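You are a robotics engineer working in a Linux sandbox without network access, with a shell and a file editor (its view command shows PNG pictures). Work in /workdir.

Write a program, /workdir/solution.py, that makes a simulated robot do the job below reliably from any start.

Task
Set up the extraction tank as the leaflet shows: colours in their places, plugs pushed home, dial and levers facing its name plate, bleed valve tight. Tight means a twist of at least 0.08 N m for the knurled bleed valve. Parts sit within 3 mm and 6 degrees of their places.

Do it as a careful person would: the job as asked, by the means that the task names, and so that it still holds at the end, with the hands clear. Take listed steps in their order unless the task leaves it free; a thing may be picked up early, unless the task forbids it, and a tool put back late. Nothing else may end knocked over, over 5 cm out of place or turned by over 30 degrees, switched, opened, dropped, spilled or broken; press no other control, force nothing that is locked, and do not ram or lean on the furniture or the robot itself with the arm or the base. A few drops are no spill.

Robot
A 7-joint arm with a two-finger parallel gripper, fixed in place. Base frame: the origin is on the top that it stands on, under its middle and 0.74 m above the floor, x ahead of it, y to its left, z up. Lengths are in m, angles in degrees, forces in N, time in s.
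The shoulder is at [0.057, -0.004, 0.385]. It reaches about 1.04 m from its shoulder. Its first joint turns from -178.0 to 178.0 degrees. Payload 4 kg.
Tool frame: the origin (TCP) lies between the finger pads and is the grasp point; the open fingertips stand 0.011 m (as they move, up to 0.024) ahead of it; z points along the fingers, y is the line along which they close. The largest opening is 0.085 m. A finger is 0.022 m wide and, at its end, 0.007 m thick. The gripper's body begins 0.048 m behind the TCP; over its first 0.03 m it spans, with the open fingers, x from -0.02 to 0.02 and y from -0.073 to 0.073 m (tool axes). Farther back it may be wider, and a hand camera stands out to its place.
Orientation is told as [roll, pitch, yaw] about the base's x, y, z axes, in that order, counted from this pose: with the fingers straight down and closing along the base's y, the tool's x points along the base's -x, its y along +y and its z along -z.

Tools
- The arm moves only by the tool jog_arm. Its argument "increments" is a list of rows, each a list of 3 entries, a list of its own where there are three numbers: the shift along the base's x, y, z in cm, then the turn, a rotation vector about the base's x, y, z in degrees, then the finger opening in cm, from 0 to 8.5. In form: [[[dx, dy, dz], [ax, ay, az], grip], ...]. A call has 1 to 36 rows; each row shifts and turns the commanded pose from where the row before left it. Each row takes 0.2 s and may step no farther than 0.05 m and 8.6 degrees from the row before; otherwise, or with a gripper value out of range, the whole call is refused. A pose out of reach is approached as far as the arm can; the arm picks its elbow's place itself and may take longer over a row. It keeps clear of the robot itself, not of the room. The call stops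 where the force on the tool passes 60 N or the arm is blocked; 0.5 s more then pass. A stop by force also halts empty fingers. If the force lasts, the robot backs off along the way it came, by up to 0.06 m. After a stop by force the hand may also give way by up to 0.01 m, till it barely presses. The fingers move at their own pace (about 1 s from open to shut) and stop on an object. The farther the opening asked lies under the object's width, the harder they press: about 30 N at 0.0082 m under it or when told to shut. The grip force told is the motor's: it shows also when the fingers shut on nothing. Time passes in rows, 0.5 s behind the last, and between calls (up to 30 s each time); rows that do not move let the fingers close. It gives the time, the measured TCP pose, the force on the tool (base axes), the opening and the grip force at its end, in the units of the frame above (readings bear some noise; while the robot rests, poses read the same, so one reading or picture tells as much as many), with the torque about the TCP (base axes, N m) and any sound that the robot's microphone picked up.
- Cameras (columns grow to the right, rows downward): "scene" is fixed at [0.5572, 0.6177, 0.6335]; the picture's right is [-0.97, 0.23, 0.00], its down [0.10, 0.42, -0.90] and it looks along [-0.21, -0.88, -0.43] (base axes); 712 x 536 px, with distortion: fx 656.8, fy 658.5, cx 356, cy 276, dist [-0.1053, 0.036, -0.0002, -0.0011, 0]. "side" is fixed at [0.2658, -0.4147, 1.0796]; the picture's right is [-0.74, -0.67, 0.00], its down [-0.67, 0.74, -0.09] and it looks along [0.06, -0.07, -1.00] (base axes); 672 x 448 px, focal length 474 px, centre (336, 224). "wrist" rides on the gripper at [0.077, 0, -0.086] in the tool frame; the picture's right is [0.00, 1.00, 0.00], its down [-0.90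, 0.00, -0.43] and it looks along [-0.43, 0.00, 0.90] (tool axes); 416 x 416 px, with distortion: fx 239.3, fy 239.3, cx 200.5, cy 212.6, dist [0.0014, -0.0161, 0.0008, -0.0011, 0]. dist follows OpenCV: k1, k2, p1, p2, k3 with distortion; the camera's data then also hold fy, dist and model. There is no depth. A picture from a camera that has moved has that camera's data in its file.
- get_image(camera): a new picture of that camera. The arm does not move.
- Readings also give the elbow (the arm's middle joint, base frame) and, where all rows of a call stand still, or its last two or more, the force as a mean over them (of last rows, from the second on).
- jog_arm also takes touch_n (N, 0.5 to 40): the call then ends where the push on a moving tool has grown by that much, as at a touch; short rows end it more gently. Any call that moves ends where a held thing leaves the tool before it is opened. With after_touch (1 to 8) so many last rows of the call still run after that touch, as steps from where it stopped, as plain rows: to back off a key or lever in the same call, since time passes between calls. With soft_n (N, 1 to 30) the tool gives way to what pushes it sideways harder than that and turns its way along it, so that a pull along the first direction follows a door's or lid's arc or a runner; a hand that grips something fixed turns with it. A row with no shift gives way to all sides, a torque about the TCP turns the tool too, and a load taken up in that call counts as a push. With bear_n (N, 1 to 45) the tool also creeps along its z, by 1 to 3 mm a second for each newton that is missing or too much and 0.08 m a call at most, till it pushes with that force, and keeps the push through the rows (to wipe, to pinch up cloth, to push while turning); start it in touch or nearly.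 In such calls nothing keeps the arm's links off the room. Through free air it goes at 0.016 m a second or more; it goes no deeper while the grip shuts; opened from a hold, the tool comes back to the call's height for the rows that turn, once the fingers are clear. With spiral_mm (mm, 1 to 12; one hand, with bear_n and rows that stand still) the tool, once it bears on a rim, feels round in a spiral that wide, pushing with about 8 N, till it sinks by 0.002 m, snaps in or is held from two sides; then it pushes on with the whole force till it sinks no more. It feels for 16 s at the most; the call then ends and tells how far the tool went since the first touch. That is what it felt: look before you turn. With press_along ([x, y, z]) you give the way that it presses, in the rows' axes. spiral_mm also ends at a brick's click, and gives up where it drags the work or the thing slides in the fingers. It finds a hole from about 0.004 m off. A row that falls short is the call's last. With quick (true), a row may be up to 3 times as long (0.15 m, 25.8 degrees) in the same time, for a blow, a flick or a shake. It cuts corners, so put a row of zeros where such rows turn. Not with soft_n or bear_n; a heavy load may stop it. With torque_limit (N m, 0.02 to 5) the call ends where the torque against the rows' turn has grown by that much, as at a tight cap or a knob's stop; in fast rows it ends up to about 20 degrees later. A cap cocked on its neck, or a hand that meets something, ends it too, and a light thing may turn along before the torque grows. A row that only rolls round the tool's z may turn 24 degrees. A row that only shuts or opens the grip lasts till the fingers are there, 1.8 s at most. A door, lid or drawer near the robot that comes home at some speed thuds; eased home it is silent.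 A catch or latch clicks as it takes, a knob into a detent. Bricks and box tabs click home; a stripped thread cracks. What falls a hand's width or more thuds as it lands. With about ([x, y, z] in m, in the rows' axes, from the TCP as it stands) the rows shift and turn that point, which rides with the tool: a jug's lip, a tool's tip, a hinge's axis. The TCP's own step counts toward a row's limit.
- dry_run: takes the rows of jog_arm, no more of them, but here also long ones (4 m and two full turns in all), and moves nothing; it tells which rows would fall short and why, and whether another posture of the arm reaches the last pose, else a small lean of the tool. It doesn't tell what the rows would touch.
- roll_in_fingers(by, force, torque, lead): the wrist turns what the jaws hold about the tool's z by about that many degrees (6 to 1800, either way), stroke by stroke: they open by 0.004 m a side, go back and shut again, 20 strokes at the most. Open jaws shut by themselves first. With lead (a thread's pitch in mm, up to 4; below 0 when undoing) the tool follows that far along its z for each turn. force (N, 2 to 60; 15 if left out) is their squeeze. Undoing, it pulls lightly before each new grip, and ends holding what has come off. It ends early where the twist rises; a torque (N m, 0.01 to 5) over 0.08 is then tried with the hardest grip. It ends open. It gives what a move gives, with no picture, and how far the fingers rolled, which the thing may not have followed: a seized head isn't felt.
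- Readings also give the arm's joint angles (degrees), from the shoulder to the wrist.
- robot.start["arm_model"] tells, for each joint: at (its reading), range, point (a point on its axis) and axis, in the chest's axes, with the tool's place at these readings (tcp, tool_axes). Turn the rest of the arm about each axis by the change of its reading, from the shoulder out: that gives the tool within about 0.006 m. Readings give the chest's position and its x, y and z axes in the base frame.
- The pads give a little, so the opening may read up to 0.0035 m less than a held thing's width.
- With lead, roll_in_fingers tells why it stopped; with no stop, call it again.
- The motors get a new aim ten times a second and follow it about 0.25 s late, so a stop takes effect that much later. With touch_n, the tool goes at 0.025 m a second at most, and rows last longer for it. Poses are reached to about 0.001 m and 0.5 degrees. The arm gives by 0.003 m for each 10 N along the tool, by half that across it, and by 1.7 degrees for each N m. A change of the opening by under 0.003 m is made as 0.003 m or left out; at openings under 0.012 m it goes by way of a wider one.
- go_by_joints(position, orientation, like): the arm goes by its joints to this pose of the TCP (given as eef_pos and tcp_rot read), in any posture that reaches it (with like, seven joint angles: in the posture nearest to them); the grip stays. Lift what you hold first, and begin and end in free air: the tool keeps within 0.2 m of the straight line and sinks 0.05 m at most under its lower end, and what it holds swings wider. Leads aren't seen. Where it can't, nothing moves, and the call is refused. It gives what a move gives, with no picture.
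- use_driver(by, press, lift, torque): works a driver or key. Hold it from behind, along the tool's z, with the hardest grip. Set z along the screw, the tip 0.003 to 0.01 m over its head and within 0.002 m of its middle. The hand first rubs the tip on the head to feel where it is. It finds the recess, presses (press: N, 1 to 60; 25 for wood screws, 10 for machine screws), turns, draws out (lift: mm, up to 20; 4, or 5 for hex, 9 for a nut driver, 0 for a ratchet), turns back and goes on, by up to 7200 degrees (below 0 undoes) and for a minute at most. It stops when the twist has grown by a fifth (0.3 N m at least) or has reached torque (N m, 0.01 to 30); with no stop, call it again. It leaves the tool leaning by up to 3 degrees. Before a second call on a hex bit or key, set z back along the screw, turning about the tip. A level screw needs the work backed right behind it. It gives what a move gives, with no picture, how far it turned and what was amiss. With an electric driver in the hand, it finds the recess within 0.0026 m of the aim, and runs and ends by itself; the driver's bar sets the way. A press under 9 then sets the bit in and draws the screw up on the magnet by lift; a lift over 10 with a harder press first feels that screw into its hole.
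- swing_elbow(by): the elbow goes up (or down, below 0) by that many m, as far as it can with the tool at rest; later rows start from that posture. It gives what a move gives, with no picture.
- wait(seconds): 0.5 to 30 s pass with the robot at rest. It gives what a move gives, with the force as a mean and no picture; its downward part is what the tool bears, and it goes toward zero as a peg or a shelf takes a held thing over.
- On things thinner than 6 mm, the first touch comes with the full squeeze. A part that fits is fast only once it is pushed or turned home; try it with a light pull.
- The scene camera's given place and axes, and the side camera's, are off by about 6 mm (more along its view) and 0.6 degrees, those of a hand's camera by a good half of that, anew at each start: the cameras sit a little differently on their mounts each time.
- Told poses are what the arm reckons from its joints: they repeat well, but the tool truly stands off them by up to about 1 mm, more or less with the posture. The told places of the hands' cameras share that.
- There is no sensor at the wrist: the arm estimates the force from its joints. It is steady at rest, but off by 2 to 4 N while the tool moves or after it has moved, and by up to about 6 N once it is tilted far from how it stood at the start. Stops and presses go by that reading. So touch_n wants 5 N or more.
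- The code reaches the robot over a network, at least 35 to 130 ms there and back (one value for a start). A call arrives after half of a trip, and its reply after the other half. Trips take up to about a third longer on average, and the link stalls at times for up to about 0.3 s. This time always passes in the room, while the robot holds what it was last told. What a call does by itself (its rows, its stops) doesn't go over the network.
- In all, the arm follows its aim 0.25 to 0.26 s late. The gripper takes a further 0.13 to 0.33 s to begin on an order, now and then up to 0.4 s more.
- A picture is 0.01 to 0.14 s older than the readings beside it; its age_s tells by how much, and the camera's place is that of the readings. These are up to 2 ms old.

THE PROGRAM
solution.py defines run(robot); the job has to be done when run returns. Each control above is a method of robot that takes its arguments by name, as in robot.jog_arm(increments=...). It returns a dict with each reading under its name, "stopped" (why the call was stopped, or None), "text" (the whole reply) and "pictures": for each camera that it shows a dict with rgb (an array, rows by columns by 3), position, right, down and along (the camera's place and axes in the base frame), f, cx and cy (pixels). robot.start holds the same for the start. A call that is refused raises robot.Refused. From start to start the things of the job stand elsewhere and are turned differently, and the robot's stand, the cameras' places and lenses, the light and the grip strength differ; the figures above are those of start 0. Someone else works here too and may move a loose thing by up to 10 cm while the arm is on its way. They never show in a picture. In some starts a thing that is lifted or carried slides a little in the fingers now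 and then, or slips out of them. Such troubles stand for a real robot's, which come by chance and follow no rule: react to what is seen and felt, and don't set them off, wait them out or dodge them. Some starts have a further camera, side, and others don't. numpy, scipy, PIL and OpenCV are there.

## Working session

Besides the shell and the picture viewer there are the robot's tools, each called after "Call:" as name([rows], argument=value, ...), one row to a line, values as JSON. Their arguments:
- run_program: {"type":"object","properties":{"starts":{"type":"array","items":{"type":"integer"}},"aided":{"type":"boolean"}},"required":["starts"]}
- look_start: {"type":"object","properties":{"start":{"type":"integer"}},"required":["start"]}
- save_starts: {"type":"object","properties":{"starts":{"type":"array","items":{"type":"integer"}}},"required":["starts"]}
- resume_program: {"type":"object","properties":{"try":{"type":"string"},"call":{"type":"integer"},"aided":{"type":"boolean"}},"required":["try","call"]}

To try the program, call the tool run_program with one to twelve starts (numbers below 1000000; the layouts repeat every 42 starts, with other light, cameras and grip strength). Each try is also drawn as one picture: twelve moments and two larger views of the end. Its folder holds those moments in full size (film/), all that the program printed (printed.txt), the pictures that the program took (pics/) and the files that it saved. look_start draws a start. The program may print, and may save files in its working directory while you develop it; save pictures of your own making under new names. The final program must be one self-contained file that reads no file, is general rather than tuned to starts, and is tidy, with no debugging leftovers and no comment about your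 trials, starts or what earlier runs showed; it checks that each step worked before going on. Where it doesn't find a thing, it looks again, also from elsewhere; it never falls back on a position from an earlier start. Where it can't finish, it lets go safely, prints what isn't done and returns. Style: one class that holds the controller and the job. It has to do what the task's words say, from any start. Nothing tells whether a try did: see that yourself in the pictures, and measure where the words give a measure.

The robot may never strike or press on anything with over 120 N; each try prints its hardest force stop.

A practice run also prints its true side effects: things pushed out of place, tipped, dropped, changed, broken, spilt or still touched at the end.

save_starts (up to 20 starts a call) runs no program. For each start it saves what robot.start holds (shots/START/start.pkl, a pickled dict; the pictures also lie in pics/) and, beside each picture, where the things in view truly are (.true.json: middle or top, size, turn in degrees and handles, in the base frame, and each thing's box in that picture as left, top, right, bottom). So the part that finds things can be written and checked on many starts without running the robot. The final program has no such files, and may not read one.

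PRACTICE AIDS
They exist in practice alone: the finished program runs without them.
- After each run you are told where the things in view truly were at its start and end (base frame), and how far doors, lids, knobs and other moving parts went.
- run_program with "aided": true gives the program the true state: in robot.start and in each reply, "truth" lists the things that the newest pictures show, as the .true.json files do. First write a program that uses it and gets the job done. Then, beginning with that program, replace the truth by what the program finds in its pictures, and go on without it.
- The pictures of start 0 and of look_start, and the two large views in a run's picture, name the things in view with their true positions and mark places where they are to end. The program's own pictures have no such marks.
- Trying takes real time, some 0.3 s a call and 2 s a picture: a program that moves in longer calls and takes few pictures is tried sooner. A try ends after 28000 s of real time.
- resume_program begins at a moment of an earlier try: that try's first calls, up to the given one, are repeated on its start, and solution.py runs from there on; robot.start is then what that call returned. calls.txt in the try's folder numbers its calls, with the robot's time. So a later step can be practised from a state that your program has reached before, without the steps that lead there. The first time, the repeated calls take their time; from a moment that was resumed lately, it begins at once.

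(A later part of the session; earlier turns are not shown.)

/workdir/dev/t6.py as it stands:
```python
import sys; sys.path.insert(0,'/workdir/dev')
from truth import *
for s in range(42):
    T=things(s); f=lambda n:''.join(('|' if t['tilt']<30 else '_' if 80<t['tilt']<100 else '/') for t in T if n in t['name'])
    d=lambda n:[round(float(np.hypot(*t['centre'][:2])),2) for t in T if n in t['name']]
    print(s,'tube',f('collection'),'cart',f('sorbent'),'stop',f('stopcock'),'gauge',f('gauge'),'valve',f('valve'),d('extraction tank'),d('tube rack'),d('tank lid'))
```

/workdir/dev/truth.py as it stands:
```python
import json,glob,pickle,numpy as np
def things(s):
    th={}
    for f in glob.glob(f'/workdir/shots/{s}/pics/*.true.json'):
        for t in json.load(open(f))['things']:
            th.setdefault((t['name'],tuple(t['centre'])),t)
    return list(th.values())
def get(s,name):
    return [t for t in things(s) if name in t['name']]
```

```bash
cd /workdir; cat src/f_job.py; cat dev/spy.py dev/lib.py dev/lib2.py dev/t8.py dev/sh.sh dev/moves.py; ls runs
```

```text
    # ------------------------------------------------------------ taking and placing

    def ground_for(self, thing):
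        """Bare places on the table, in easy reach, where a thing may lie as it does."""
        axis = thing.T[:3, 2]
        rest = from_rotvec(swing(axis, axis * [1, 1, 0] if thing.body.small else EZ)) @ thing.T[:3, :3]
        points = (thing.body.points[::max(1, len(thing.body.points) // 80)] - thing.body.middle) @ rest.T
        steps = np.arange(-0.7, 0.71, 0.02)
        places = field(steps, steps, 0.5 * MM - points[:, 2].min())
        places = places[(np.abs(np.linalg.norm(places, axis=1) - 0.53) < 0.15) & (bare_round(self.top, places) > 0.04)]
        poses = frame(turn(EZ, np.arange(0, 360, 20)), places[:, None]).reshape(-1, 4, 4)
        spare = bare_round(self.top, carry(poses, points)).min(1)
        poses, spare = poses[spare > 0.01], spare[spare > 0.01]
        spare = np.minimum(spare, clearance(placed(np.c_[points, 0 * points[:, 0]], poses), self.besides(thing), False))
        costs = 30 * np.linalg.norm(poses[:, :3, 3] - middle_of(thing), axis=1) + 500 * np.maximum(0.03 - spare, 0)
        best = spread_out(np.c_[poses[:, :2, 3], 0.1 * poses[:, :2, 0]], -costs - 999 * (spare < 0.01), 0.03, 80)
        poses, costs = poses[best] @ frame(rest, -rest @ thing.body.middle), costs[best]
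        for k, T in enumerate(poses):
            axis = T[:3, 2]
            ahead = unit(-EZ - axis * thing.body.small)
            picks = frame(axes(ahead, np.array([axis, -axis]) if thing.body.small else np.array([T[:3, 0], -T[:3, 0]])),
                          spot(T, thing.body.middle) + 0.01 * EZ)
            room = clearance(placed(hand_balls(0.05), picks), self.besides(thing), False)
            costs[k] += min(min(2 * self.strain(pick) + 1000 * max(0.02 - r, 0), 30) for pick, r in zip(picks, room))
        return make_site(None, poses, costs=costs - costs.min(initial=999))

    def berths_for(self, thing):
        """The board's free holes in which a small thing can stand."""
        board = self.things["board"]
        holes = [h for radius in thing.body.berths for h in holes_for(board, radius * MM) if all(
            np.linalg.norm((other.T[:3, 3] - spot(board.T, h[:3, 3]))[:2]) > 0.008 for other in self.loose())]
        return make_site(board, shifted(all_round(holes, 20), 4 * MM * EZ), (thing.body.berth_depth - 4) * MM) if holes else None

    def choose(self, thing, site, fresh):
        """The next move for a thing: to its site, to a hole of the board or to a better place on the table."""
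        berths = self.berths_for(thing) if thing.body.small and (self.held or not stands(thing)) else None
        ground = self.ground_for(thing) if self.held or fresh and not (thing.body.small and stands(thing)) else None
        for place, worst in ((site, 30), (berths, 42), (ground, 45), (site, 60), (berths, 80), (ground, 80), (site, 90)):
            move = place and best_move(self.arm, thing, place, self.besides(thing), worst, self.strain)
            if move:
                return move
        return None

    def take(self, thing, move):
        """Grips a thing and lifts it; tells whether it is in the hand."""
        up, hold = thing.T[:3, 2] if stands(thing) else EZ, move.hold
        aboves = np.array([shifted(thing.T @ move.grip, rise * up) for rise in (0.05, 0.065, 0.08, 0.1, 0.12)])
        clear = hand_room(aboves, WIDE, self.obstacles()) > 0.012
        if not clear.any() or not self.travel(aboves[clear][0]):
            self.dead_ends.append(thing.T @ move.grip)
            return False
        before, view = thing.T, self.shoot()
        if merit(thing, [view], self.besides(thing)) < 0.5 * thing.merit or not self.confirm(thing, self.close_views + [view]) \
                or gap(before, thing.T)[0] > 3 * MM:
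            return False
        pick = thing.T @ move.grip
        if hold.flat:
            pick = frame(axes(pick[:3, 2], np.cross(pick[:3, 1] * [1, 1, 0], pick[:3, 2])), pick[:3, 3] - 3 * MM * EZ)
        pick = shifted(above_table(pick, hold.width), -hold.flat * MM * EZ)
        self.set_opening(hold.span + 2 * GAP)
        self.line(shifted(pick, 0.015 * up))
        self.line(pick, 2.5 * MM, touch_n=10)
        if gap(self.tool, pick)[0] > 3.5 * MM or not self.grip(hold):
            self.dead_ends.append(pick)
            self.let_go(hold.span, up)
            return False
        self.held, thing.hold = thing, hold
        thing.in_hand = inverse(self.tool) @ thing.T @ move.grip @ inverse(move.settled)
        thing.in_hand[1] = inverse(move.settled)[1]
        thing.in_hand[:3, :3] = Rotation.from_matrix(thing.in_hand[:3, :3]).as_matrix()
        self.line(shifted(self.aim, 0.012 * up), 3 * MM)
        self.line(shifted(self.aim, 0.023 * up))
        self.check_load()
        return True

    def grip(self, hold):
        """Shuts the fingers, and tells whether they have what they should."""
        self.set_opening(hold.width - 0.009)
        return hold.width - 4 * MM < self.width < hold.span + 2 * MM

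    def let_go(self, width, up=EZ):
        """Opens the fingers and draws them off."""
        if self.held:
            self.held.in_hand, self.held = None, None
        self.set_opening(max(width, self.width) + 2 * GAP - MM)
        self.line(shifted(self.aim, 0.01 * up), 5 * MM)
        self.line(shifted(self.aim, 0.04 * up))
        self.set_opening(WIDE)

    def tool_for(self, move):
        """The tool's pose that has the held thing at its goal."""
        return goals_of(move.site)[move.goal] @ inverse(self.held.in_hand)

    def put(self, move):
        """Takes the held thing to its goal and lets go of it there; tells whether it got there."""
        site = move.site
        if not self.travel(shifted(self.tool_for(move), (site.depth + 0.02) * EZ)):
            self.dead_ends.append(self.tool_for(move))
            return False
        view = self.check_load()
        if site.base is not None:
            self.touch_up(site.base, view)
        hover = self.aim
        if self.lower(move):
            self.let_go(move.hold.width)
            return True
        self.line(shifted(self.aim, (hover[2, 3] - self.aim[2, 3]) * EZ), 5 * MM)
        self.check_load()
        return False

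    def lower(self, move):
        """Lowers the held thing into its place by feel; tells whether it got there."""
        site, T = move.site, self.tool_for(move)
        self.line(shifted(T, (site.depth + 6 * MM) * EZ), 0.01)
        self.line(shifted(T, -2 * MM * EZ), 2 * MM, touch_n=8)
        short = self.tool[2, 3] - T[2, 3]
        if site.screwed:
            self.held.in_hand, self.held = None, None
            self.aim = None
            self.note(self.robot.roll_in_fingers(by=1800, force=15, torque=0.12, lead=1))
            return True
        if site.base is None or short < 2 * MM and not site.push:
            return True
        reply = self.press(max(site.push, 10), spiral_mm=3)
        return "snap" in reply["text"] if site.push else self.tool[2, 3] - T[2, 3] < 3 * MM

    def is_at(self, thing, site):
        """Whether a thing sits at a site."""
        goals = goals_of(site)
        shifts = np.linalg.norm(spot(goals, thing.body.middle) - middle_of(thing), axis=1)
        turns = np.maximum(between(goals[:, :3, 2], thing.T[:3, 2]), between(goals[:, :3, 0], thing.T[:3, 0]) * (not thing.body.round))
        return np.any((shifts < 3 * MM) & (turns < 5))

    def install(self, name, site):
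        """Brings a thing to its site, and sees that it is there."""
        laid, misses = False, 0
        for _ in range(8):
            try:
                if not self.held:
                    thing, misses = self.locate(name), 0
                    if np.linalg.norm(thing.T[:3, 3] - goals_of(site)[0, :3, 3]) < 0.03:
                        self.confirm(site.base, self.close_views)
                        if self.is_at(thing, site):
                            self.assembly.append(thing)
                            return
                move = self.choose(thing, site if misses < 3 else None, not laid)
                if move is None:
                    break
                if self.held or self.take(thing, move):
                    if self.put(move):
                        laid = move.site.base is None
                    else:
                        misses += 1
                        if move.site.base is not None:
                            self.locate(move.site.base.name)
            except Slipped:
                self.let_go(self.held.hold.width)
        raise Stuck(f"the {name} isn't in its place")

    def sites(self):
        """The steps of the leaflet: each part with its site."""
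        def at(*place):
            return frame(p=np.array(place) * MM)

        tank, rack, lid = (self.things[name] for name in ("tank", "rack", "lid"))
        return {
            "rack": make_site(tank, all_round(at(0, 0, 10), 180), 0.062),
            **{f"{c} tube": make_site(rack, all_round(at(x, 0, 3)), 0.027) for c, x in zip(COLOURS, ROW)},
            "lid": make_site(tank, at(0, 0, 64), 0.008),
            "gauge": make_site(lid, at(-66, 33, 19.7), 0.0105, push=32),
            "valve": make_site(lid, all_round(at(66, 33, 19)), 0.011, screwed=True),
            **{f"stopcock {k + 1}": make_site(lid, at(x, 0, 21), 0.009, push=32) for k, x in enumerate(ROW)},
            **{f"{c} cartridge": make_site(lid, all_round(at(x, 0, 47)), 0.009, push=32) for c, x in zip(COLOURS, ROW)}}

    def assemble(self):
        tank = self.things["tank"]
        for name, site in self.sites().items():
            if self.is_fitted(self.things.get(name)):
                continue
            self.install(name, site)
            thing = self.things[name]
            if thing.body.small:
                thing.T = goals_of(site)[0]
            else:
                yaw = heading(thing.T[:3, 0]) + 180 * (thing.T[:3, 0] @ tank.T[:3, 0] < 0)
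                thing.T = frame(turn(EZ, yaw), [*thing.T[:2, 3], goals_of(site)[0, 2, 3]])

    def work(self):
        self.survey()
        self.assemble()


import pickle,time,traceback,os
np.set_printoptions(precision=1,suppress=True,linewidth=200)
import re
def brief(t):
    t=re.sub(r'; the commanded pose (is now the measured one|now lies on the row.s line, as far along as the tool got)','',t)
    for a,b in (('the force on the tool changed by as much as was asked','TOUCH'),('it sank and bears again, or is held from two sides','SANK'),('the tool went since the first touch','went'),('stopped in row','stop'),('mean force','mF')): t=t.replace(a,b)
    return t[:300]
class Spy:
    def __init__(s,r,n=0): s.r=r; s.start=r.start; s.Refused=r.Refused; s.n=n; s.log=open('log.txt','w'); s.last=r.start; s.truth=[]; s.job=None; os.makedirs('v',exist_ok=True)
    def say(s,*a): print(*a,file=s.log,flush=True)
    def __getattr__(s,n):
        def f(**kw):
            try: r=getattr(s.r,n)(**kw)
            except s.Refused as e: s.say('REFUSED',n,e); raise
            s.n+=1
            if r.get('truth'): s.truth=r['truth']
            if 'eef_pos' in r:
                s.last=r
                if n!='go_by_joints' or r['stopped']:
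                    o=' '.join('%s=%s'%(k[:5],v) for k,v in kw.items() if k not in('increments','press_along'))
                    d=np.sum([q[0] for q in kw['increments']],0)*10 if 'increments' in kw else ''
                    extra=[l for l in r['text'].split('\n') if not l.startswith(('clock','eef_pos','tcp_rot','wrist_','width','grip_f','joint','elbow','chest','truth'))]
                    s.say('    %d %.0fs'%(s.n,r['clock']),n[:4],d,o or '','p',np.array(r['eef_pos'])*1000,'F',np.array(r['wrist_force']),'M',np.array(r['wrist_torque'])*100,'w%.1f g%.0f'%(r['width']*1000,r['grip_force']),brief(' '.join(extra)))
            if n=='get_image':
                pickle.dump(dict(pic=r['pictures'][kw['camera']],truth=r.get('truth'),state=snapshot(s.job,True)),open('v/%04d.pkl'%s.n,'wb'))
            return r
        return f
def snapshot(j,light=False):
    return dict(things={n:(t.T,t.in_hand,t.merit) for n,t in j.things.items()},mount=j.mount,camera_offsets=list(j.camera_offsets),cast=j.cast,top=None if light else j.top,assembly=[t.name for t in j.assembly],held=j.held and j.held.name,opening=j.opening,aim=j.aim,tool=j.tool,width=j.width,joints=j.joints,arm=j.arm,extra={k:getattr(j,k) for k in getattr(j,'KEEP',()) if hasattr(j,k)})
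def restore(j,d):
    j.things={n:make_thing({**BODIES,'stand':STAND,'wall':WALL,'unseen':UNSEEN}[n],T,n) for n,(T,h,m) in d['things'].items()}
    for n,(T,h,m) in d['things'].items(): j.things[n].in_hand=h; j.things[n].merit=m
    j.assembly=[j.things[n] for n in d['assembly']]; j.held=d['held'] and j.things[d['held']]
    for k in ('mount','camera_offsets','cast','top','opening','aim'): setattr(j,k,d[k])
    for k,v in d['extra'].items(): setattr(j,k,v)
TRUE={'board':'cartridge board','tank':'extraction tank','lid':'teal tank lid','rack':'white tube rack','gauge':'vacuum gauge','valve':'knurled bleed valve'}
def true_error(spy,t):
    w=t.name.split(); key=TRUE.get(t.name) or ('white stopcock' if w[0]=='stopcock' else w[0]+(' collection tube' if w[-1]=='tube' else ' sorbent cartridge'))
    c=[q for q in spy.truth if q['name']==key]
    if not c: return ''
    mid=spot(t.T,(t.body.corners.min(0)+t.body.corners.max(0))/2); q=min(c,key=lambda q:np.linalg.norm(mid-q['centre']))
    return 'err %s tilt %.0f/%s yaw %.1f/%s'%((mid-q['centre'])*1000,between(t.T[:3,2],EZ),q['tilt'],heading(t.T[:3,0]),q['yaw'])
def traced(name,before=None,after=None):
    f=getattr(TankJob,name)
    def g(j,*a,**k):
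        if before: before(j,*a,**k)
        r=f(j,*a,**k)
        if after: after(j,r,*a,**k)
        return r
    setattr(TankJob,name,g)
def snap(j,tag):
    j.robot.say('SNAP',j.robot.n,tag,'cpu %.0f'%time.process_time()); pickle.dump(snapshot(j),open('v/s%04d.pkl'%j.robot.n,'wb'))
def describe(j,m,t,*a):
    if m is None: return j.robot.say(' choose none')
    a=t.T@m.grip; b=goals_of(m.site)[m.goal]@m.grip
    j.robot.say(' choose',t.name,'flat'*m.hold.flat,m.hold.skew or '','->',m.site.base.name if m.site.base else 'ground','cost %.1f w%.1f pick%.0f place%.0f cam%s'%(m.cost,m.hold.width/MM,between(a[:3,2],-EZ),between(b[:3,2],-EZ),'+' if b[2,0]>0 else '-'),'tip',spot(m.grip,[0,0,finger_reach(m.hold.width)])/MM)
traced('search',after=lambda j,r,n,v,*a,**k:j.robot.say('  search',j.robot.n,n,len(v),r,'%.2f'%j.things[n].merit if r else '',true_error(j.robot,j.things[n]) if r else ''))
traced('confirm',after=lambda j,r,t,v:j.robot.say('  confirm',j.robot.n,t.name,len(v),r,'%.2f'%t.merit,true_error(j.robot,t)))
traced('calibrate_on_board',after=lambda j,r,v:j.robot.say('  mount',(inverse(CAMERA)@j.mount)[:3,3]/MM,rotvec((inverse(CAMERA)@j.mount)[:3,:3]).round(2).tolist(),len(r),true_error(j.robot,j.things['board'])))
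traced('look_at',after=lambda j,r,*a,**k:r or j.robot.say('  LOOK FAILED',a[:2]))
traced('travel',after=lambda j,r,*a,**k:r or j.robot.say('  TRAVEL FAILED'))
traced('locate',before=lambda j,n:snap(j,'locate '+n))
traced('hunt',before=lambda j,n:j.robot.say(' HUNT',n))
traced('choose',after=describe)
traced('take',after=lambda j,r,*a:j.robot.say(' take',r))
traced('lower',before=lambda j,m:(snap(j,'lower'),j.robot.say('  goal',j.tool_for(m)[:3,3]/MM),pickle.dump((m.grip,m.hold,m.goal,m.site.frames,m.site.depth,m.site.push,m.site.screwed,m.site.base and m.site.base.name),open('v/m%04d.pkl'%j.robot.n,'wb'))))
traced('put',after=lambda j,r,*a:j.robot.say(' put',r))
def b5(j,t,v): j._t=t.T
traced('touch_up',before=b5,after=lambda j,r,t,v:j.robot.say('  touch_up',t.name,(t.T-j._t)[:2,3]/MM,'sup %.2f'%support(t,[v],j.besides(t)),true_error(j.robot,t)))
def b4(j): j._h=j.held.in_hand
traced('check_load',before=b4,after=lambda j,r:j.robot.say('  load',j.robot.n,'%.2f'%j.held.merit,'slid',(spot(j.held.in_hand,j.held.body.middle)-spot(j._h,j.held.body.middle))/MM,rotvec(j.held.in_hand[:3,:3]@j._h[:3,:3].T),true_error(j.robot,j.held)))
def resumed(robot,run,call):
    spy=Spy(robot,call); arm=pickle.load(open('/workdir/runs/%s/v/s%04d.pkl'%(run,call),'rb'))
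    robot.start.setdefault('arm_model',None)
    j=TankJob.__new__(TankJob); j.robot=spy; spy.job=j; j.arm=arm['arm']; j.chance=np.random.default_rng(0); restore(j,arm); j.dead_ends=[]; j.tool,j.width,j.joints=arm['tool'],arm['width'],arm['joints']
    m=None; p='/workdir/runs/%s/v/m%04d.pkl'%(run,call)
    if os.path.exists(p):
        g,w,goal,fr,depth,push,screwed,base=pickle.load(open(p,'rb')); j.held.hold=w; m=SimpleNamespace(grip=g,hold=w,goal=goal,site=make_site(base and j.things[base],fr,depth,0,push,screwed))
    return j,m
def guarded(j,f):
    try: f()
    except Exception: j.robot.say(traceback.format_exc()); print(traceback.format_exc()[-400:])
    snap(j,'end')
def run(robot):
    spy=Spy(robot); j=spy.job=TankJob(spy); guarded(j,j.work)
import pickle,sys,glob,os,time
for f in sorted(glob.glob('/workdir/src/*.py')):
    exec(compile(open(f).read(),f,'exec')) if os.path.basename(f)[0] in 'abc' else None
np.set_printoptions(precision=4,suppress=True,linewidth=200)
sys.path.insert(0,'/workdir/dev')
from mont import mont
def overlay(v,things,centre=None,half=None,size=480,mask=False,gamma=0.7):
    im=(255*(np.clip(v.image[:,:,::-1],0,255)/255.)**gamma).astype(np.uint8)
    if centre is None: c=(v.lens.size-1)/2; half=max(v.lens.size)/2
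    else: c=project(v,np.array(centre)[None])[0]
    k=size/(2*half); M=np.array([[k,0,size/2-k*c[0]],[0,k,size/2-k*c[1]]])
    im=cv2.warpAffine(im,M,(size,size),flags=cv2.INTER_CUBIC)
    if mask:
        m=cv2.warpAffine(v.free,M,(size,size)); cv2.drawContours(im,cv2.findContours(m,cv2.RETR_LIST,cv2.CHAIN_APPROX_NONE)[0],-1,(255,0,0),1)
    for t in things:
        P,_=outline(t.body,spot(inverse(t.T),v.T[:3,3])); P=P[visible(v,t,[o for o in things if o is not t],P)]
        for u in project(v,carry(t.T,P))@M[:,:2].T+M[:,2]:
            cv2.circle(im,(int(u[0]*8),int(u[1]*8)),6 if k>2 else 3,(255,0,255),-1,cv2.LINE_AA,3)
    return im
def ortho(v,T,hx,hy,k):
    X,Y=np.meshgrid(np.arange(-hx,hx,1/k),np.arange(hy,-hy,-1/k))
    P=carry(T,np.stack([X,Y,0*X],-1).reshape(-1,3)*MM).reshape(X.shape+(3,))
    return (255*(sample(v.image,project(v,P))[:,:,::-1]/255.)**.6).astype(np.uint8)
RUNS=sorted(glob.glob('/workdir/runs/009*')+glob.glob('/workdir/runs/010*'),key=lambda r:int(r.split('start')[1]))
def load(r):
    S=[s for s in pickle.load(open(r+'/shots.pkl','rb')) if s['cam']=='wrist']
    tools=[frame(Rotation.from_euler('xyz',s['rot'],degrees=True).as_matrix()@DOWN,s['eef']) for s in S]
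    off=np.median([told_camera(s['pic'])[:3,3]-spot(t,CAMERA[:3,3]) for s,t in zip(S,tools)],0)
    V=[]
    for s in S:
        v=make_view(s['pic'],shifted(told_camera(s['pic']),-off)@inverse(CAMERA),CAMERA,s['width']); v.told=v.T; v.tag=s["tag"]; v.truth=s['truth']; V.append(v)
    return V
def truth_of(V):
    out={}
    for v in V:
        for t in v.truth or []:
            k=t['name']
            if k=='white stopcock':
                k=next((n for n,o in out.items() if 'stopcock' in n and np.linalg.norm(np.subtract(o['centre'],t['centre']))<0.008),'white stopcock %d'%sum('white stopcock' in n for n in out))
            out.setdefault(k,t)
    return out
def things_of(d):
    out={}
    for n,(T,h,m) in d['things'].items():
        t=out[n]=make_thing({**BODIES,'stand':STAND,'wall':WALL,'unseen':UNSEEN}[n],T,n); t.in_hand=h; t.merit=m
    return out
def calls(run): return sorted(int(os.path.basename(f)[:4]) for f in glob.glob('/workdir/runs/%s/v/[0-9]*.pkl'%run))
def snaps(run): return sorted(int(os.path.basename(f)[1:5]) for f in glob.glob('/workdir/runs/%s/v/s*.pkl'%run))
def state(run,n): return pickle.load(open('/workdir/runs/%s/v/s%04d.pkl'%(run,n),'rb'))
def shot(run,n,mount=None,maps=True):
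    d=pickle.load(open('/workdir/runs/%s/v/%04d.pkl'%(run,n),'rb')); st=d['state']; told=told_camera(d['pic']); last=state(run,snaps(run)[-1])
    tool=shifted(told,-np.median(last['camera_offsets'],0))@inverse(CAMERA)
    v=make_view(d['pic'],tool,last['mount'] if mount is None else mount,st['width']); v.truth=d['truth']; v.state=st; v.n=n; v.things=things_of(st)
    if maps: v.maps=colour_maps(v,last['cast'])
    return v
def after(run,n):
    """things as known after picture n"""
    c=[k for k in calls(run) if k>n]; s=[k for k in snaps(run) if k>=n]
    if s and (not c or s[0]<c[0]): return things_of(state(run,s[0]))
    return things_of(pickle.load(open('/workdir/runs/%s/v/%04d.pkl'%(run,c[0]),'rb'))['state'])
def label(im,t): cv2.putText(im,str(t),(4,16),0,.55,(0,0,255),1,cv2.LINE_AA); return im
import pickle,sys,glob,os,time
exec(open('/workdir/dev/lib.py').read())
exec(''.join(open(f).read() for f in sorted(glob.glob('/workdir/src/[d-f]*.py'))))
def job(run,n):
    d=state(run,n); j=TankJob.__new__(TankJob); j.chance=np.random.default_rng(0); j.things=things_of(d); j.dead_ends=[]
    for k in ('mount','camera_offsets','cast','top','opening','aim','arm','tool','width','joints'): setattr(j,k,d[k])
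    for k,v in d['extra'].items(): setattr(j,k,v)
    j.assembly=[j.things[n] for n in d['assembly']]; j.held=d['held'] and j.things[d['held']]
    return j
def P(*p): return frame(p=np.array(p)*MM)
def desc(m,t):
    if m is None: return 'none'
    a=t.T@m.grip; b=goals_of(m.site)[m.goal]@m.grip
    return '%s cost %.1f w%.1f pick%.0f place%.0f cam%s tip %s'%(m.site.base.name if m.site.base else 'ground',m.cost,m.hold.width/MM,between(a[:3,2],-EZ),between(b[:3,2],-EZ),'+' if b[2,0]>0 else '-',(spot(m.grip,[0,0,finger_reach(m.hold.width)])/MM).round(1))
exec(open('/workdir/dev/lib2.py').read())
for run,n in (('012_start27',29),('012_start2',27)):
    j=job(run,n); S=j.sites()
    for name,site in S.items():
        t=j.things[name]; laid=False
        for k in range(4):
            t0=time.time(); m=j.choose(t,site,not laid); print(name,'tilt %.0f'%between(t.T[:3,2],EZ),desc(m,t),m and 'flat'*m.hold.flat,m and m.hold.skew,'%.1fs'%(time.time()-t0))
            if not m: break
            t.T=goals_of(m.site)[m.goal]; laid=m.site.base is None
            if m.site is site: break
        t.T=goals_of(site)[0]; j.assembly.append(t)
#!/bin/bash
# short log
grep -v "^    [0-9]* [0-9]*s jog_ [^a-z]*p \|confirm.* [23] True\|^SNAP.*lower\|take True\|put True\|touch=10\|  search.*False" runs/$1/log.txt | sed 's/ M \[[^]]*\]//; s/mF: \[[^]]*\]//; s/jog_//; s/  */ /g; s/stopped: .*//' | cut -c1-${2:-150}
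import pickle,sys,glob,numpy as np
run=sys.argv[1]; last={}
for f in sorted(glob.glob('/workdir/runs/%s/v/[0-9]*.pkl'%run)):
    d=pickle.load(open(f,'rb')); n=int(f[-8:-4]); held=d['state']['held']
    for t in d['truth'] or []:
        k=t['name']
        if 'stopcock' in k: continue
        c=np.array(t['centre'])
        if k in last and (np.linalg.norm(c-last[k][1])>0.0035 or abs(t['tilt']-last[k][2])>8) and not any(h and h.split()[-1] in k and (len(h.split())==1 or h.split()[0] in k) for h in last[k][3]+[held]):
            print(last[k][0],'->',n,k,(last[k][1]*1000).round(),last[k][2],'->',(c*1000).round(),t['tilt'])
        last[k]=(n,c,t['tilt'],[])
    for k in last: last[k][3].append(held)
002_start1
005_start13
006_start20
007_start21
008_start41
009_start0
009_start22
010_start12
010_start16
010_start2
010_start23
010_start24
010_start29
010_start30
010_start33
010_start7
010_start9
011_start0
011_start21
012_start2
012_start27
013_start2
013_start27
```

```bash
cd /workdir; ls runs/013_start27 runs/013_start27/film | head -40; dev/sh.sh 013_start27 170 | sed -n 1,200p
```

```text
runs/013_start27:
calls.txt
film
film.png
log.txt
pics
printed.txt
solution.py
v

runs/013_start27/film:
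00_0s.png
01_54s.png
02_131s.png
03_201s.png
04_258s.png
05_372s.png
06_482s.png
07_704s.png
08_897s.png
09_1233s.png
10_1441s.png
11_1622s.png
 search 7 leaflet 3 True 1.15 
 search 7 board 3 True 1.01 err [ 2.1 -2.9 -0. ] tilt 0/0 yaw 179.6/-180.0
 mount [ 2.6 -4.8 -3.7] [-0.53, 0.08, -0.02] 6 err [-0. -0. -0.1] tilt 0/0 yaw -179.9/-180.0
 search 21 tank 3 True 1.20 err [ 0.2 -0.1 -0. ] tilt 0/0 yaw 5.2/-175.0
 search 21 lid 3 True 1.25 err [-2. 1. 3.7] tilt 1/0 yaw 177.1/177.0
 search 21 rack 3 True 1.33 err [ 2.4 1.4 -1.6] tilt 0/0 yaw -1.6/178.0
 search 21 red cartridge 6 True 1.10 err [-0. -0.1 -0.3] tilt 8/8 yaw -12.2/94.0
 search 21 yellow cartridge 6 True 1.07 err [-0. 0.1 -0.2] tilt 0/0 yaw 178.6/180.0
 search 21 blue cartridge 6 True 1.07 err [0.1 0. 0.3] tilt 94/94 yaw -38.3/-56.0
 search 21 gauge 6 True 0.85 err [-0.6 0.8 -0.5] tilt 1/0 yaw -179.5/-180.0
 search 21 valve 6 True 1.08 err [-0.6 0.4 -0.7] tilt 2/0 yaw -178.7/180.0
 search 21 red tube 6 True 1.10 err [-0.4 -0.7 -0.6] tilt 2/0 yaw -7.3/-104.0
 search 21 yellow tube 6 True 1.09 err [-0.1 -0.7 -0.6] tilt 1/0 yaw -13.3/94.0
 search 21 blue tube 6 True 1.04 err [-0.4 -0.4 -1. ] tilt 1/0 yaw -99.6/-41.0
 search 21 stopcock 1 6 True 1.16 err [-0.6 0.3 -0.1] tilt 91/90 yaw 158.5/161.0
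 search 21 stopcock 2 6 True 1.09 err [-0.2 0.4 -0.5] tilt 0/0 yaw -0.2/0.0
 search 21 stopcock 3 6 True 1.07 err [-1.4 0.1 0.6] tilt 67/70 yaw 142.1/141.0
SNAP 21 locate tank cpu 49
 confirm 27 tank 1 True 1.24 err [-0.6 0.1 -0. ] tilt 0/0 yaw 5.3/-175.0
 confirm 29 tank 1 True 1.26 err [-0.3 0.2 0. ] tilt 0/0 yaw 5.3/-175.0
SNAP 29 locate rack cpu 50
 choose rack -> ground cost 11.2 w32.0 pick30 place30 cam- tip [ 1.5 -0. 14.4]
 load 42 0.57 slid [-0.1 -0. 0. ] [-0. 0.1 -0. ] err [ 0.3 -0.1 -0.4] tilt 0/0 yaw -1.5/178.0
 load 46 0.17 slid [ 0.2 -0. -0.1] [-0. -0. -0.] err [-0.1 0.3 5.9] tilt 0/1 yaw -21.6/158.0
 goal [650.8 103.7 36.2]
 48 177s [ 0. 0. -8.] touch=8 p [651.2 104.1 41.5] F [1.9 1.4 0. ] w31.8 g24 stop 4: TOUCH
SNAP 52 locate rack cpu 52
 choose rack -> tank cost 10.2 w32.0 pick0 place0 cam+ tip [-4. -0. 23.5]
 load 65 0.85 slid [-0. 0. -0.] [ 0.1 -0.3 -0. ] err [-0.2 0.9 -0.3] tilt 0/0 yaw -21.6/158.0
 load 69 0.85 slid [ 0.1 -0. -0. ] [ 0. -0.1 0. ] err [ 0.2 0.8 -0.2] tilt 0/0 yaw 5.1/-175.0
 touch_up tank [ 0. -0.] sup 0.60 err [-0.3 0.2 0. ] tilt 0/0 yaw -174.7/-175.0
 goal [594.1 250.9 56.8]
 71 230s [ 0. 0. -70.] touch=8 p [594.7 251.2 56.3] F [-0.5 0.2 2.4] w31.8 g25 
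SNAP 75 locate rack cpu 55
SNAP 79 locate red tube cpu 55
 choose red tube -> rack cost 8.2 w18.0 pick0 place0 cam+ tip [ 0. -0. 31.5]
 load 93 0.66 slid [-0.1 0. -0. ] [0. 0. 0.] err [-0.6 -0.3 -0.6] tilt 0/0 yaw -7.1/-104.0
 load 97 0.72 slid [-0.1 -0. 0. ] [ 0. -0. 0.] err [-0.9 -0.1 -0.3] tilt 0/0 yaw -10.0/-107.0
 touch_up rack [-0. -0.1] sup 0.60 err [-0.3 0. 0. ] tilt 0/0 yaw -175.0/-175.0
 goal [644.4 255.1 68.9]
 99 278s [ 0. 0. -35.] touch=8 p [644.3 255.2 69.3] F [-0.5 -1.7 3.2] w17.8 g20 
SNAP 103 locate red tube cpu 58
SNAP 107 locate yellow tube cpu 58
 choose yellow tube -> rack cost 5.4 w18.0 pick0 place0 cam+ tip [-0. 0. 31.5]
 load 121 0.82 slid [0.2 0.1 0.1] [ 0. -0.2 0. ] err [ 0.1 -0.2 1.3] tilt 1/0 yaw -13.1/94.0
 load 125 0.73 slid [0. 0. 0.] [ 0. -0.1 0. ] err [0.5 0.2 1. ] tilt 0/0 yaw -10.1/96.0
 touch_up rack [-0.1 -0.1] sup 0.72 err [-0.1 0.1 0. ] tilt 0/0 yaw -175.0/-175.0
 goal [599.4 251. 69.3]
 127 338s [ 0. 0. -35.] touch=8 p [599.8 250.9 70.6] F [-1.6 -0.3 4.4] w17.8 g20 
SNAP 131 locate yellow tube cpu 61
SNAP 135 locate blue tube cpu 61
 choose blue tube -> rack cost 5.9 w18.0 pick0 place0 cam+ tip [-0. 0. 31.5]
 load 150 0.67 slid [-0. 0. 0.1] [ 0. -0.1 0. ] err [-0.3 0. 0.6] tilt 0/0 yaw -98.8/-41.0
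 load 153 0.20 slid [1. 0. 2.3] [ 0.1 -2.4 0.1] err [10.1 -8.1 -8.4] tilt 2/59 yaw -99.9/-9.0
 touch_up rack [1.3 0.3] sup 0.49 err [0.1 0.7 0. ] tilt 0/0 yaw -175.2/-175.0
 goal [552.8 249.3 71. ]
 155 391s [ 0. 0. -35.] touch=8 p [553.4 250.6 80.4] F [0.4 0.9 0.9] w17.8 g22 stop 17: TOUCH
 156 408s [0 0 0] bear_=10 spira=3 p [555.8 257.4 70.7] F [-4.6 3.8 8.3] w17.5 g22 went: [0.0022, 0.0067, -0.0091]
SNAP 160 locate blue tube cpu 64
 search 165 blue tube 2 True 0.54 err [ 7.2 -13.6 -6.2] tilt 77/29 yaw -160.5/-53.0
 confirm 165 blue tube 2 False 0.54 err [ 11.7 -14.1 -2.4] tilt 3/29 yaw -102.6/-53.0
 HUNT blue tube
 search 178 blue tube 2 True 0.72 err [-3.4 -1. 1.1] tilt 35/29 yaw 61.0/-53.0
 choose blue tube -> rack cost 10.4 w18.0 pick13 place30 cam+ tip [-3.9 -3.9 37. ]
 load 191 0.59 slid [-6.6 0. 5.6] [-0. -5.4 -0. ] err [-3.8 7. -5.5] tilt 35/29 yaw 57.9/-53.0
 load 194 0.66 slid [0.1 0. 0. ] [0. 0. 0.] err [ 1.1 3.4 -8.4] tilt 0/6 yaw 19.8/-95.0
 touch_up rack [ 0.2 -0.8] sup 0.77 err [0.3 0.9 0. ] tilt 0/0 yaw -175.2/-175.0
 goal [557.7 253.8 78.4]
 196 487s [ 0. 0. -35.] touch=8 p [557.1 254.3 96.6] F [-0.3 -1.5 2.2] w17.8 g24 stop 12: TOUCH
 197 497s [0 0 0] bear_=10 spira=3 p [558.2 255.8 70.9] F [ 0.3 -0.9 2.3] w17.8 g23 went: [0.0006, 0.0015, -0.0252] stop 4: SANK
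SNAP 201 locate blue tube cpu 71
 search 207 blue tube 2 True 0.69 err [-0.8 -0.7 -0.6] tilt 4/0 yaw -169.7/-93.0
SNAP 207 locate lid cpu 72
 choose lid -> tank cost 22.3 w26.0 pick25 place25 cam- tip [23.6 0. 22.1]
 load 222 0.64 slid [ 0.8 -0.1 -0.1] [ 0. -0. -0.1] err [ 0.1 0.4 -0.3] tilt 0/0 yaw 177.2/177.0
 load 225 0.73 slid [-0.1 -0. 0.1] [-0. 0. 0.] err [ 0.3 0.6 -0.4] tilt 0/0 yaw -175.1/-175.0
 touch_up tank [0.1 1.2] sup 0.72 err [-0.5 0.8 0. ] tilt 0/0 yaw -175.1/-175.0
 goal [565.9 249. 108.8]
 227 576s [ 0. 0. -16.] touch=8 p [566.6 249.2 109.3] F [2.4 0.9 1.6] w25.9 g24 
SNAP 231 locate lid cpu 74
SNAP 235 locate gauge cpu 74
 search 239 gauge 2 True 0.85 err [-0.3 0.9 -0.8] tilt 0/0 yaw -179.9/-180.0
 choose gauge -> lid cost 2.3 w19.8 pick0 place0 cam+ tip [ 0. -0. 44.]
 load 248 0.68 slid [ 0.9 -0. -2. ] [-0. -1. 0.4] err [0.3 0.1 1.7] tilt 1/0 yaw 179.3/179.0
 load 251 0.64 slid [ 0. 0. -0.] [0. 0. 0.] err [0.5 1.1 1.4] tilt 0/1 yaw -175.3/-175.0
 touch_up lid [-0.6 -0.1] sup 0.69 err [-1. 0.8 -1. ] tilt 0/0 yaw -175.1/-175.0
 goal [667. 224.5 150.3]
 253 652s [ 0. 0. -18.5] touch=8 p [667.8 224.6 153.5] F [-1.4 0.2 5.9] w19.9 g25 
 254 668s [0 0 0] bear_=32 spira=3 p [668.7 222.6 153.4] F [0.5 0.8 5.4] w19.9 g25 went: [0.0011, -0.0019, -0.0002]
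 load 256 0.69 slid [-0.1 -0.1 -0.1] [-0. 0. -0.1] err [0.7 0.7 0.7] tilt 0/0 yaw -175.0/-175.0
 put False
SNAP 256 locate lid cpu 79
 choose gauge -> lid cost 2.0 w19.8 pick32 place1 cam+ tip [ 1. -0. 42.1]
 load 262 0.57 slid [-0.8 0.3 2.7] [ 0.4 -1.3 -0.3] err [1.8 0.1 2.2] tilt 1/2 yaw -174.9/-175.0
 touch_up lid [-0.7 -0.4] sup 0.66 err [-0.1 0.4 -1. ] tilt 0/0 yaw -175.1/-175.0
 goal [665.9 223.5 152.9]
 264 690s [ 0. 0. -18.5] touch=8 p [665.7 223.7 166.7] F [-0.6 -1.8 -0.4] w19.9 g24 stop 5: TOUCH
 265 694s [0 0 0] bear_=32 spira=3 p [667.8 223.7 155.3] F [ 0.7 -1. 0.4] w19.9 g25 went: [0.002, -0.0001, -0.0114] heard: snap stop 4: SANK
SNAP 269 locate gauge cpu 80
 search 273 gauge 2 True 0.85 err [-0.3 1.3 -0.2] tilt 3/0 yaw -174.3/-175.0
SNAP 273 locate valve cpu 82
 choose valve -> lid cost 8.4 w25.4 pick3 place0 cam- tip [ 0. 0. 15.5]
 load 286 0.67 slid [-2.1 -0. 2.1] [ 0.1 -1.1 0.1] err [-0.8 -2.5 -2.6] tilt 4/0 yaw 179.0/-180.0
 load 288 0.76 slid [0. 0. 0.] [ 0. -0. 0.] err [-0.8 -2. -3.2] tilt 0/4 yaw -174.8/-174.0
 touch_up lid [0.2 0.1] sup 0.71 err [-0.2 1. -1. ] tilt 0/0 yaw -174.9/-175.0
 goal [537.2 213.9 124.6]
 290 742s [ 0. 0. -19.] touch=8 p [537.4 214.1 133.5] F [ 0.3 -0.3 -0.3] w25.9 g26 stop 9: TOUCH
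 291 808s roll by=1800 force=15 torqu=0.12 lead=1 p [536.1 213.4 131.5] F [1.8 0.1 0.6] w38.8 g0 fingers rolled: 980.0 strokes: 6
SNAP 295 locate valve cpu 84
SNAP 299 locate stopcock 1 cpu 85
 choose stopcock 1 -> ground cost 33.0 w35.0 pick0 place0 cam- tip [ 1. 0.3 17.5]
 take False
SNAP 315 locate stopcock 1 cpu 87
 choose stopcock 1 -> ground cost 32.6 w35.0 pick30 place30 cam- tip [-1.1 3.8 17.5]
 load 329 0.71 slid [-0. 0.1 -0. ] [-0.1 0. 0.1] err [-0.1 -0.2 0.6] tilt 90/88 yaw 159.8/169.0
 load 331 0.73 slid [ 0.6 -0.1 -0.8] [-0.4 1.4 1.8] err [-0.3 0.6 0.8] tilt 89/87 yaw 104.3/110.0
 goal [ 40.2 381.5 27.2]
 333 892s [ 0. 0. -8.] touch=8 p [ 39.8 380.9 27. ] F [ 0.9 -2. 5.3] w35.3 g26 
SNAP 337 locate stopcock 1 cpu 89
 choose stopcock 1 flat -> board cost 32.0 w26.0 pick45 place45 cam+ tip [ 2.2 -5.2 19.8]
 load 351 0.73 slid [-0.1 0.1 -0. ] [ 0. -0. 0.] err [-1.3 -0.3 0.5] tilt 91/90 yaw 100.7/102.0
 load 355 0.70 slid [-0. 0. -0.] [ 0. 0. -0.] err [-0.7 0.8 -0.8] tilt 0/0 yaw 100.2/101.0
 touch_up board [-0.4 0.2] sup 0.66 err [-0.4 0.2 -0.1] tilt 0/0 yaw -179.9/-180.0
 goal [417.2 347.8 51.9]
 357 941s [ 0. 0. -15.] touch=8 p [416.6 348. 49.6] F [ 2.2 -0.1 2.3] w25.9 g25 
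SNAP 361 locate stopcock 1 cpu 91
 search 365 yellow cartridge 2 True 0.27 err [-21.4 26.5 25.5] tilt 47/108 yaw 111.6/-81.0
 confirm 365 yellow cartridge 2 False 0.27 err [-44. 11.1 24.8] tilt 0/108 yaw 178.6/-81.0
 choose stopcock 1 -> lid cost 6.8 w14.9 pick15 place15 cam- tip [-1.1 4. 18. ]
 load 374 0.61 slid [-0.1 -0. -0. ] [-0. -0. -0.1] err [-1. 0.5 -1.2] tilt 1/1 yaw 100.5/100.0
 load 377 0.57 slid [-2.5 -0.1 3.5] [ 0.2 0.1 -0.5] err [ 1.1 -3.3 -3.7] tilt 0/1 yaw -175.3/-176.0
 touch_up lid [-0.7 -0.3] sup 0.68 err [-0.7 0.2 -1. ] tilt 0/0 yaw -175.6/-176.0
 goal [643.4 260.1 129.4]
 379 978s [ 0. 0. -17.] touch=8 p [644.3 260.2 135.6] F [ 1.4 -0.2 1.1] w14.3 g21 stop 9: TOUCH
 380 983s [0 0 0] bear_=32 spira=3 p [644.2 258. 120.3] F [ 1.1 -0.4 0.3] w14.3 g21 went: [0.0003, -0.0022, -0.0153] heard: snap stop 4: SANK
SNAP 384 locate stopcock 1 cpu 93
 search 389 stopcock 1 2 True 1.13 err [ 0.1 1.2 -0.2] tilt 1/0 yaw -176.0/-176.0
SNAP 389 locate stopcock 2 cpu 95
 search 395 yellow cartridge 2 True 0.58 err [-6.7 -0.7 4.1] tilt 86/108 yaw 135.1/-81.0
 confirm 395 yellow cartridge 2 False 0.58 err [-44. 11.1 24.8] tilt 0/108 yaw 178.6/-81.0
 choose stopcock 2 -> lid cost 5.0 w14.9 pick1 place0 cam+ tip [ 0. 0. 14.5]
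 load 404 0.61 slid [-0. 0. -0.] [ 0. -0.1 0. ] err [-0. 0.8 -0.2] tilt 1/0 yaw 1.7/2.0
 load 407 0.62 slid [-0.1 -0. -0. ] [0. 0. 0.] err [-0.2 0.6 0.1] tilt 0/1 yaw -175.5/-176.0
 touch_up lid [-0. 0.2] sup 0.62 err [-0.7 1. -1. ] tilt 0/0 yaw -175.5/-176.0
 goal [599.2 251.5 124.1]
 409 1032s [ 0. 0. -17.] touch=8 p [599.1 251.3 132.3] F [0. 0.3 2.2] w14.3 g21 stop 8: TOUCH
 410 1038s [0 0 0] bear_=32 spira=3 p [599.1 251.4 118.5] F [-1.2 -0.5 2.3] w14.3 g21 went: [0.0, 0.0001, -0.0133] heard: snap stop 4: SANK
SNAP 414 locate stopcock 2 cpu 97
 search 419 stopcock 2 2 True 1.13 err [-0.1 0.6 -0.5] tilt 0/0 yaw -175.2/-176.0
SNAP 419 locate stopcock 3 cpu 99
 choose stopcock 3 -> ground cost 34.6 w14.9 pick33 place18 cam- tip [-0.8 -0.7 18.2]
 load 432 0.55 slid [-0.3 0.3 0.2] [-0. -1.2 0.2] err [0.8 0.8 0.6] tilt 69/69 yaw 143.0/136.0
 435 1110s go_b posit=[np.float64(0.050846028420804004), np.float64(0.3945437690087893), np.float64(0.09049138386612815)] orien=[np.float64(15.063433105234253), np.float6
SNAP 439 locate stopcock 3 cpu 101
 search 443 stopcock 3 2 True 0.86 err [-8.1 -5.4 8.7] tilt 92/90 yaw -68.0/-69.0
 choose stopcock 3 -> board cost 31.7 w14.9 pick47 place47 cam- tip [ 0.7 -1.4 22.2]
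 search 445 stopcock 3 3 True 1.25 err [-0.7 -0.2 0.9] tilt 89/90 yaw -72.3/-69.0
 take False
SNAP 445 locate stopcock 3 cpu 105
 choose stopcock 3 flat -> board cost 34.2 w26.0 pick45 place45 cam- tip [-1.7 -5.2 19.8]
 TRAVEL FAILED
 take False
SNAP 449 locate stopcock 3 cpu 106
 choose stopcock 3 flat -> board cost 33.7 w26.0 pick45 place45 cam+ tip [-1.2 -5.4 19.8]
 TRAVEL FAILED
 take False
SNAP 453 locate stopcock 3 cpu 108
 choose stopcock 3 flat -> board cost 39.3 w26.0 pick15 place75 cam+ tip [ 3.4 -6.9 20.7]
 load 468 0.69 slid [0.2 0. 0.2] [-0. -0. 0.] err [ 0.6 -0.6 0.7] tilt 90/90 yaw -69.2/-69.0
 load 471 0.68 slid [0.1 0. 0.1] [0. 0. 0.] err [ 0.1 -0. -0.2] tilt 0/0 yaw -20.0/-22.0
 touch_up board [-0.3 -0.5] sup 0.72 err [-0.7 -0.4 -0.1] tilt 0/0 yaw -179.9/-180.0
 goal [302.2 336.2 41.3]
 473 1208s [ 0. 0. -15.] touch=8 p [301.7 336.3 38.6] F [2.4 2.2 1.9] w25.9 g25 
SNAP 477 locate stopcock 3 cpu 110
 choose stopcock 3 -> lid cost 4.8 w14.9 pick0 place0 cam+ tip [-0. 0. 14.5]
 load 490 0.62 slid [ 0.1 0. -1.1] [ 0. -1.4 0.9] err [-0.1 0.1 0.3] tilt 2/0 yaw -24.0/-23.0
 load 493 0.64 slid [-0. 0. -0.] [0. 0. 0.] err [-0.3 0.8 0.4] tilt 0/2 yaw -175.3/-175.0
 touch_up lid [0.1 0.3] sup 0.57 err [ 0.2 1.1 -1. ] tilt 0/0 yaw -175.2/-175.0
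 goal [554.5 248.6 123.1]
 495 1247s [ 0. 0. -17.] touch=8 p [554.6 248.8 131.3] F [ 0.1 -0.6 3.3] w14.3 g23 stop 7: TOUCH
 496 1254s [0 0 0] bear_=32 spira=3 p [553.6 248.2 118.7] F [-1.4 -0.4 3.2] w14.3 g24 went: [-0.0009, -0.0006, -0.0119] heard: snap stop 4: SANK
SNAP 500 locate stopcock 3 cpu 111
SNAP 505 locate red cartridge cpu 111
 search 510 red cartridge 2 True 0.56 err [-8.7 -7.1 16.2] tilt 57/88 yaw 17.5/-140.0
 confirm 510 red cartridge 2 False 0.56 err [-36. -42.6 16.4] tilt 8/88 yaw -13.4/-140.0
 HUNT red cartridge
 search 514 red cartridge 2 True 0.98 err [0.9 0.2 1.1] tilt 88/88 yaw 41.5/-140.0
 search 519 yellow cartridge 2 True 0.46 err [-7.1 -3.6 11.2] tilt 3/108 yaw 109.5/-82.0
 confirm 519 yellow cartridge 2 False 0.46 err [-45. 12.1 24.8] tilt 0/108 yaw 178.6/-82.0
 choose red cartridge -> lid cost 28.4 w18.6 pick15 place73 cam- tip [-0.2 -1.9 23.9]
 load 529 0.69 slid [ 0. 0.1 -0. ] [ 0. 0. -0.1] err [-0. -0.5 -0.2] tilt 88/88 yaw 41.3/-139.0
 load 532 0.56 slid [ 0.1 0. -0. ] [ 0. 0. -0.] err [0.2 0.2 0.6] tilt 0/1 yaw 49.8/-151.0
 touch_up lid [-0.2 -0.8] sup 0.46 err [-0.3 -0.3 -1. ] tilt 0/0 yaw -175.0/-175.0
 goal [631.6 269.8 141.7]
 534 1350s [ 0. 0. -17.] touch=8 p [631.7 270.3 146.4] F [0.1 0.3 3.4] w17.8 g24 stop 9: TOUCH
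 535 1358s [0 0 0] bear_=32 spira=3 p [630.6 272.7 136.5] F [1.3 2.1 4.4] w17.8 g24 went: [-0.0013, 0.0023, -0.01] heard: snap stop 4: SANK
SNAP 539 locate red cartridge cpu 118
 search 545 red cartridge 2 True 1.05 err [-0. 0.3 0.1] tilt 3/2 yaw -176.5/-151.0
SNAP 545 locate yellow cartridge cpu 121
 search 553 yellow cartridge 2 True 0.47 err [ 5.3 5.9 11.4] tilt 10/108 yaw -176.0/-82.0
```

View /workdir/start0/pics/000_scene.png

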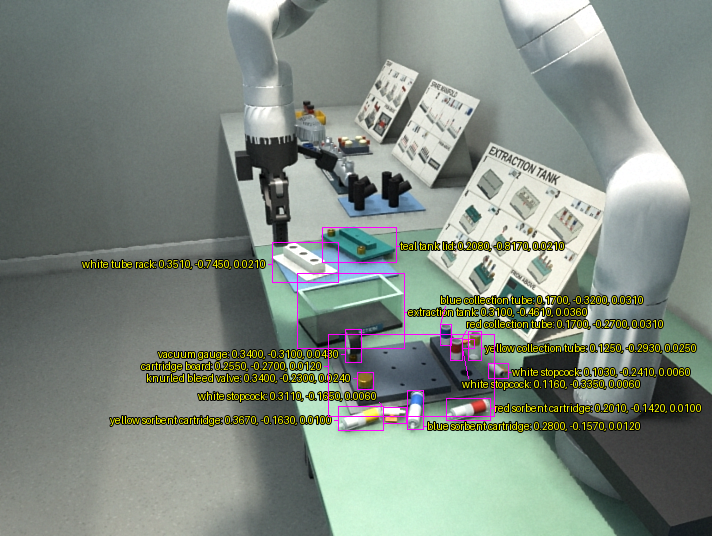

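```bash
cd /workdir; sed -n 286,294p runs/013_start27/calls.txt | cut -c1-600; grep -n "roll" -B3 -A6 runs/013_start27/log.txt | cut -c1-260; cat runs/013_start27/printed.txt | tail -5; python dev/t6.py 2>&1 | head -50
```

```text
286 735.4 s get_image
287 738.5 s go_by_joints
288 738.6 s get_image
289 739.8 s jog_arm
290 742.1 s jog_arm
291 808.1 s roll_in_fingers
292 809.3 s jog_arm
293 810.5 s jog_arm
294 811.8 s jog_arm
278-  goal [537.2 213.9 124.6]
279-    289 740s jog_ [  0.1   0.2 -14. ]  p [537.5 213.4 141.4] F [1.7 0.2 0.5] M [-23.  22.  -6.] w25.9 g26 
280-    290 742s jog_ [  0.   0. -19.] touch=8 p [537.4 214.1 133.5] F [ 0.3 -0.3 -0.3] M [-24.   9.  -6.] w25.9 g26 stop 9: TOUCH
281:    291 808s roll  by=1800 force=15 torqu=0.12 lead=1 p [536.1 213.4 131.5] F [1.8 0.1 0.6] M [-23.  27.  -7.] w38.8 g0 mF: [1.65, -0.19, 0.61] fingers rolled: 980.0 strokes: 6
282-    292 809s jog_ [0. 0. 0.]  p [536.1 213.3 131.4] F [1.9 0.3 0.8] M [-25.  28.  -5.] w45.5 g0 mF: [1.8, 0.2, 0.74]
283-    293 810s jog_ [ 0.  0. 10.]  p [536.2 214.  141.9] F [0.6 0.  0. ] M [-21.   6. -21.] w45.5 g0 
284-    294 812s jog_ [ 0.  0. 40.]  p [536.5 213.5 181.4] F [ 0.1 -0.8  1. ] M [ -7.  21. -20.] w45.5 g0 
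285-    295 813s jog_ [0. 0. 0.]  p [536.5 213.5 181. ] F [ 0.1 -0.5  1. ] M [-12.  19. -18.] w85.1 g0 mF: [0.11, -0.43, 1.03]
286- put True
287-SNAP 295 locate valve cpu 84
    r=f(j,*a,**k)
  File "solution.py", line 1486, in hunt
    raise Stuck(f"can't find the {name}")
<run_path>.Stuck: can't find the lid

0 tube ||| cart ___ stop ___ gauge | valve | [0.56] [0.82] [0.84]
1 tube ||| cart __| stop _|_ gauge _ valve | [0.69] [0.94] [0.92]
2 tube ||| cart ||_ stop |__ gauge _ valve | [0.68] [0.94] [0.86]
3 tube _|| cart ___ stop ||_ gauge | valve | [0.68] [0.93] [0.87]
4 tube |_| cart ___ stop |__ gauge | valve | [0.63] [0.93] [0.85]
5 tube ||| cart _|_ stop ___ gauge _ valve | [0.75] [1.01] [0.89]
6 tube _|| cart ___ stop |/| gauge _ valve | [0.69] [0.92] [0.91]
7 tube _|| cart ___ stop /|_ gauge _ valve | [0.71] [0.89] [0.88]
8 tube _|| cart _|_ stop ___ gauge _ valve | [0.69] [0.94] [0.89]
9 tube ||| cart ___ stop ___ gauge | valve | [0.69] [0.99] [0.88]
10 tube ||_ cart ___ stop |__ gauge _ valve | [0.62] [0.89] [0.84]
11 tube _|| cart _|_ stop ___ gauge | valve | [0.66] [0.94] [0.85]
12 tube _|| cart _|_ stop ___ gauge | valve | [0.66] [0.91] [0.87]
13 tube ||| cart _|_ stop _|/ gauge _ valve | [0.76] [1.0] [0.88]
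14 tube ||| cart __| stop _|_ gauge _ valve | [0.67] [0.87] [0.84]
15 tube |_| cart ___ stop __| gauge | valve | [0.59] [0.84] [0.83]
16 tube ||_ cart __| stop __| gauge | valve | [0.58] [0.9] [0.91]
17 tube __| cart ___ stop ___ gauge | valve | [0.7] [0.97] [0.9]
18 tube ||| cart |_| stop ||_ gauge _ valve | [0.68] [0.93] [0.94]
19 tube ||| cart ___ stop |/_ gauge _ valve | [0.6] [0.93] [0.9]
20 tube _|| cart _|_ stop _|_ gauge _ valve | [0.64] [0.84] [0.82]
21 tube |_| cart ___ stop /|/ gauge / valve | [0.61] [0.87] [0.82]
22 tube ||| cart ___ stop ___ gauge | valve | [0.55] [0.92] [0.83]
23 tube ||| cart __| stop _|_ gauge _ valve | [0.56] [0.9] [0.84]
24 tube ___ cart |__ stop __/ gauge | valve | [0.63] [0.92] [0.89]
25 tube ||| cart ___ stop |__ gauge _ valve | [0.68] [0.93] [0.88]
26 tube ||| cart ___ stop _|_ gauge _ valve | [0.7] [0.98] [0.9]
27 tube ||| cart ||_ stop /|_ gauge | valve | [0.65] [0.92] [0.93]
28 tube ||| cart ___ stop ___ gauge _ valve | [0.68] [0.96] [0.88]
29 tube _|_ cart __| stop |_/ gauge | valve | [0.69] [0.98] [0.87]
30 tube ||| cart _|_ stop ___ gauge | valve | [0.67] [0.96] [0.87]
31 tube |_| cart __| stop ___ gauge | valve | [0.68] [0.99] [0.88]
32 tube ||_ cart |__ stop |__ gauge _ valve | [0.63] [0.91] [0.87]
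33 tube __| cart ___ stop |__ gauge | valve | [0.63] [0.83] [0.84]
34 tube ||| cart _|_ stop |__ gauge _ valve | [0.55] [0.89] [0.84]
35 tube _|_ cart ___ stop ||_ gauge _ valve | [0.68] [0.94] [0.92]
36 tube ||| cart |__ stop _|_ gauge _ valve | [0.68] [0.93] [0.88]
37 tube |_| cart _|| stop ___ gauge | valve | [0.64] [0.95] [0.93]
38 tube ||| cart ___ stop ___ gauge | valve | [0.71] [0.94] [0.85]
39 tube _|| cart ||_ stop ___ gauge _ valve | [0.65] [0.9] [0.83]
40 tube ||| cart __| stop /|_ gauge _ valve | [0.63] [0.93] [0.83]
41 tube ||| cart |_| stop _/| gauge | valve | [0.58] [0.95] [0.82]
```

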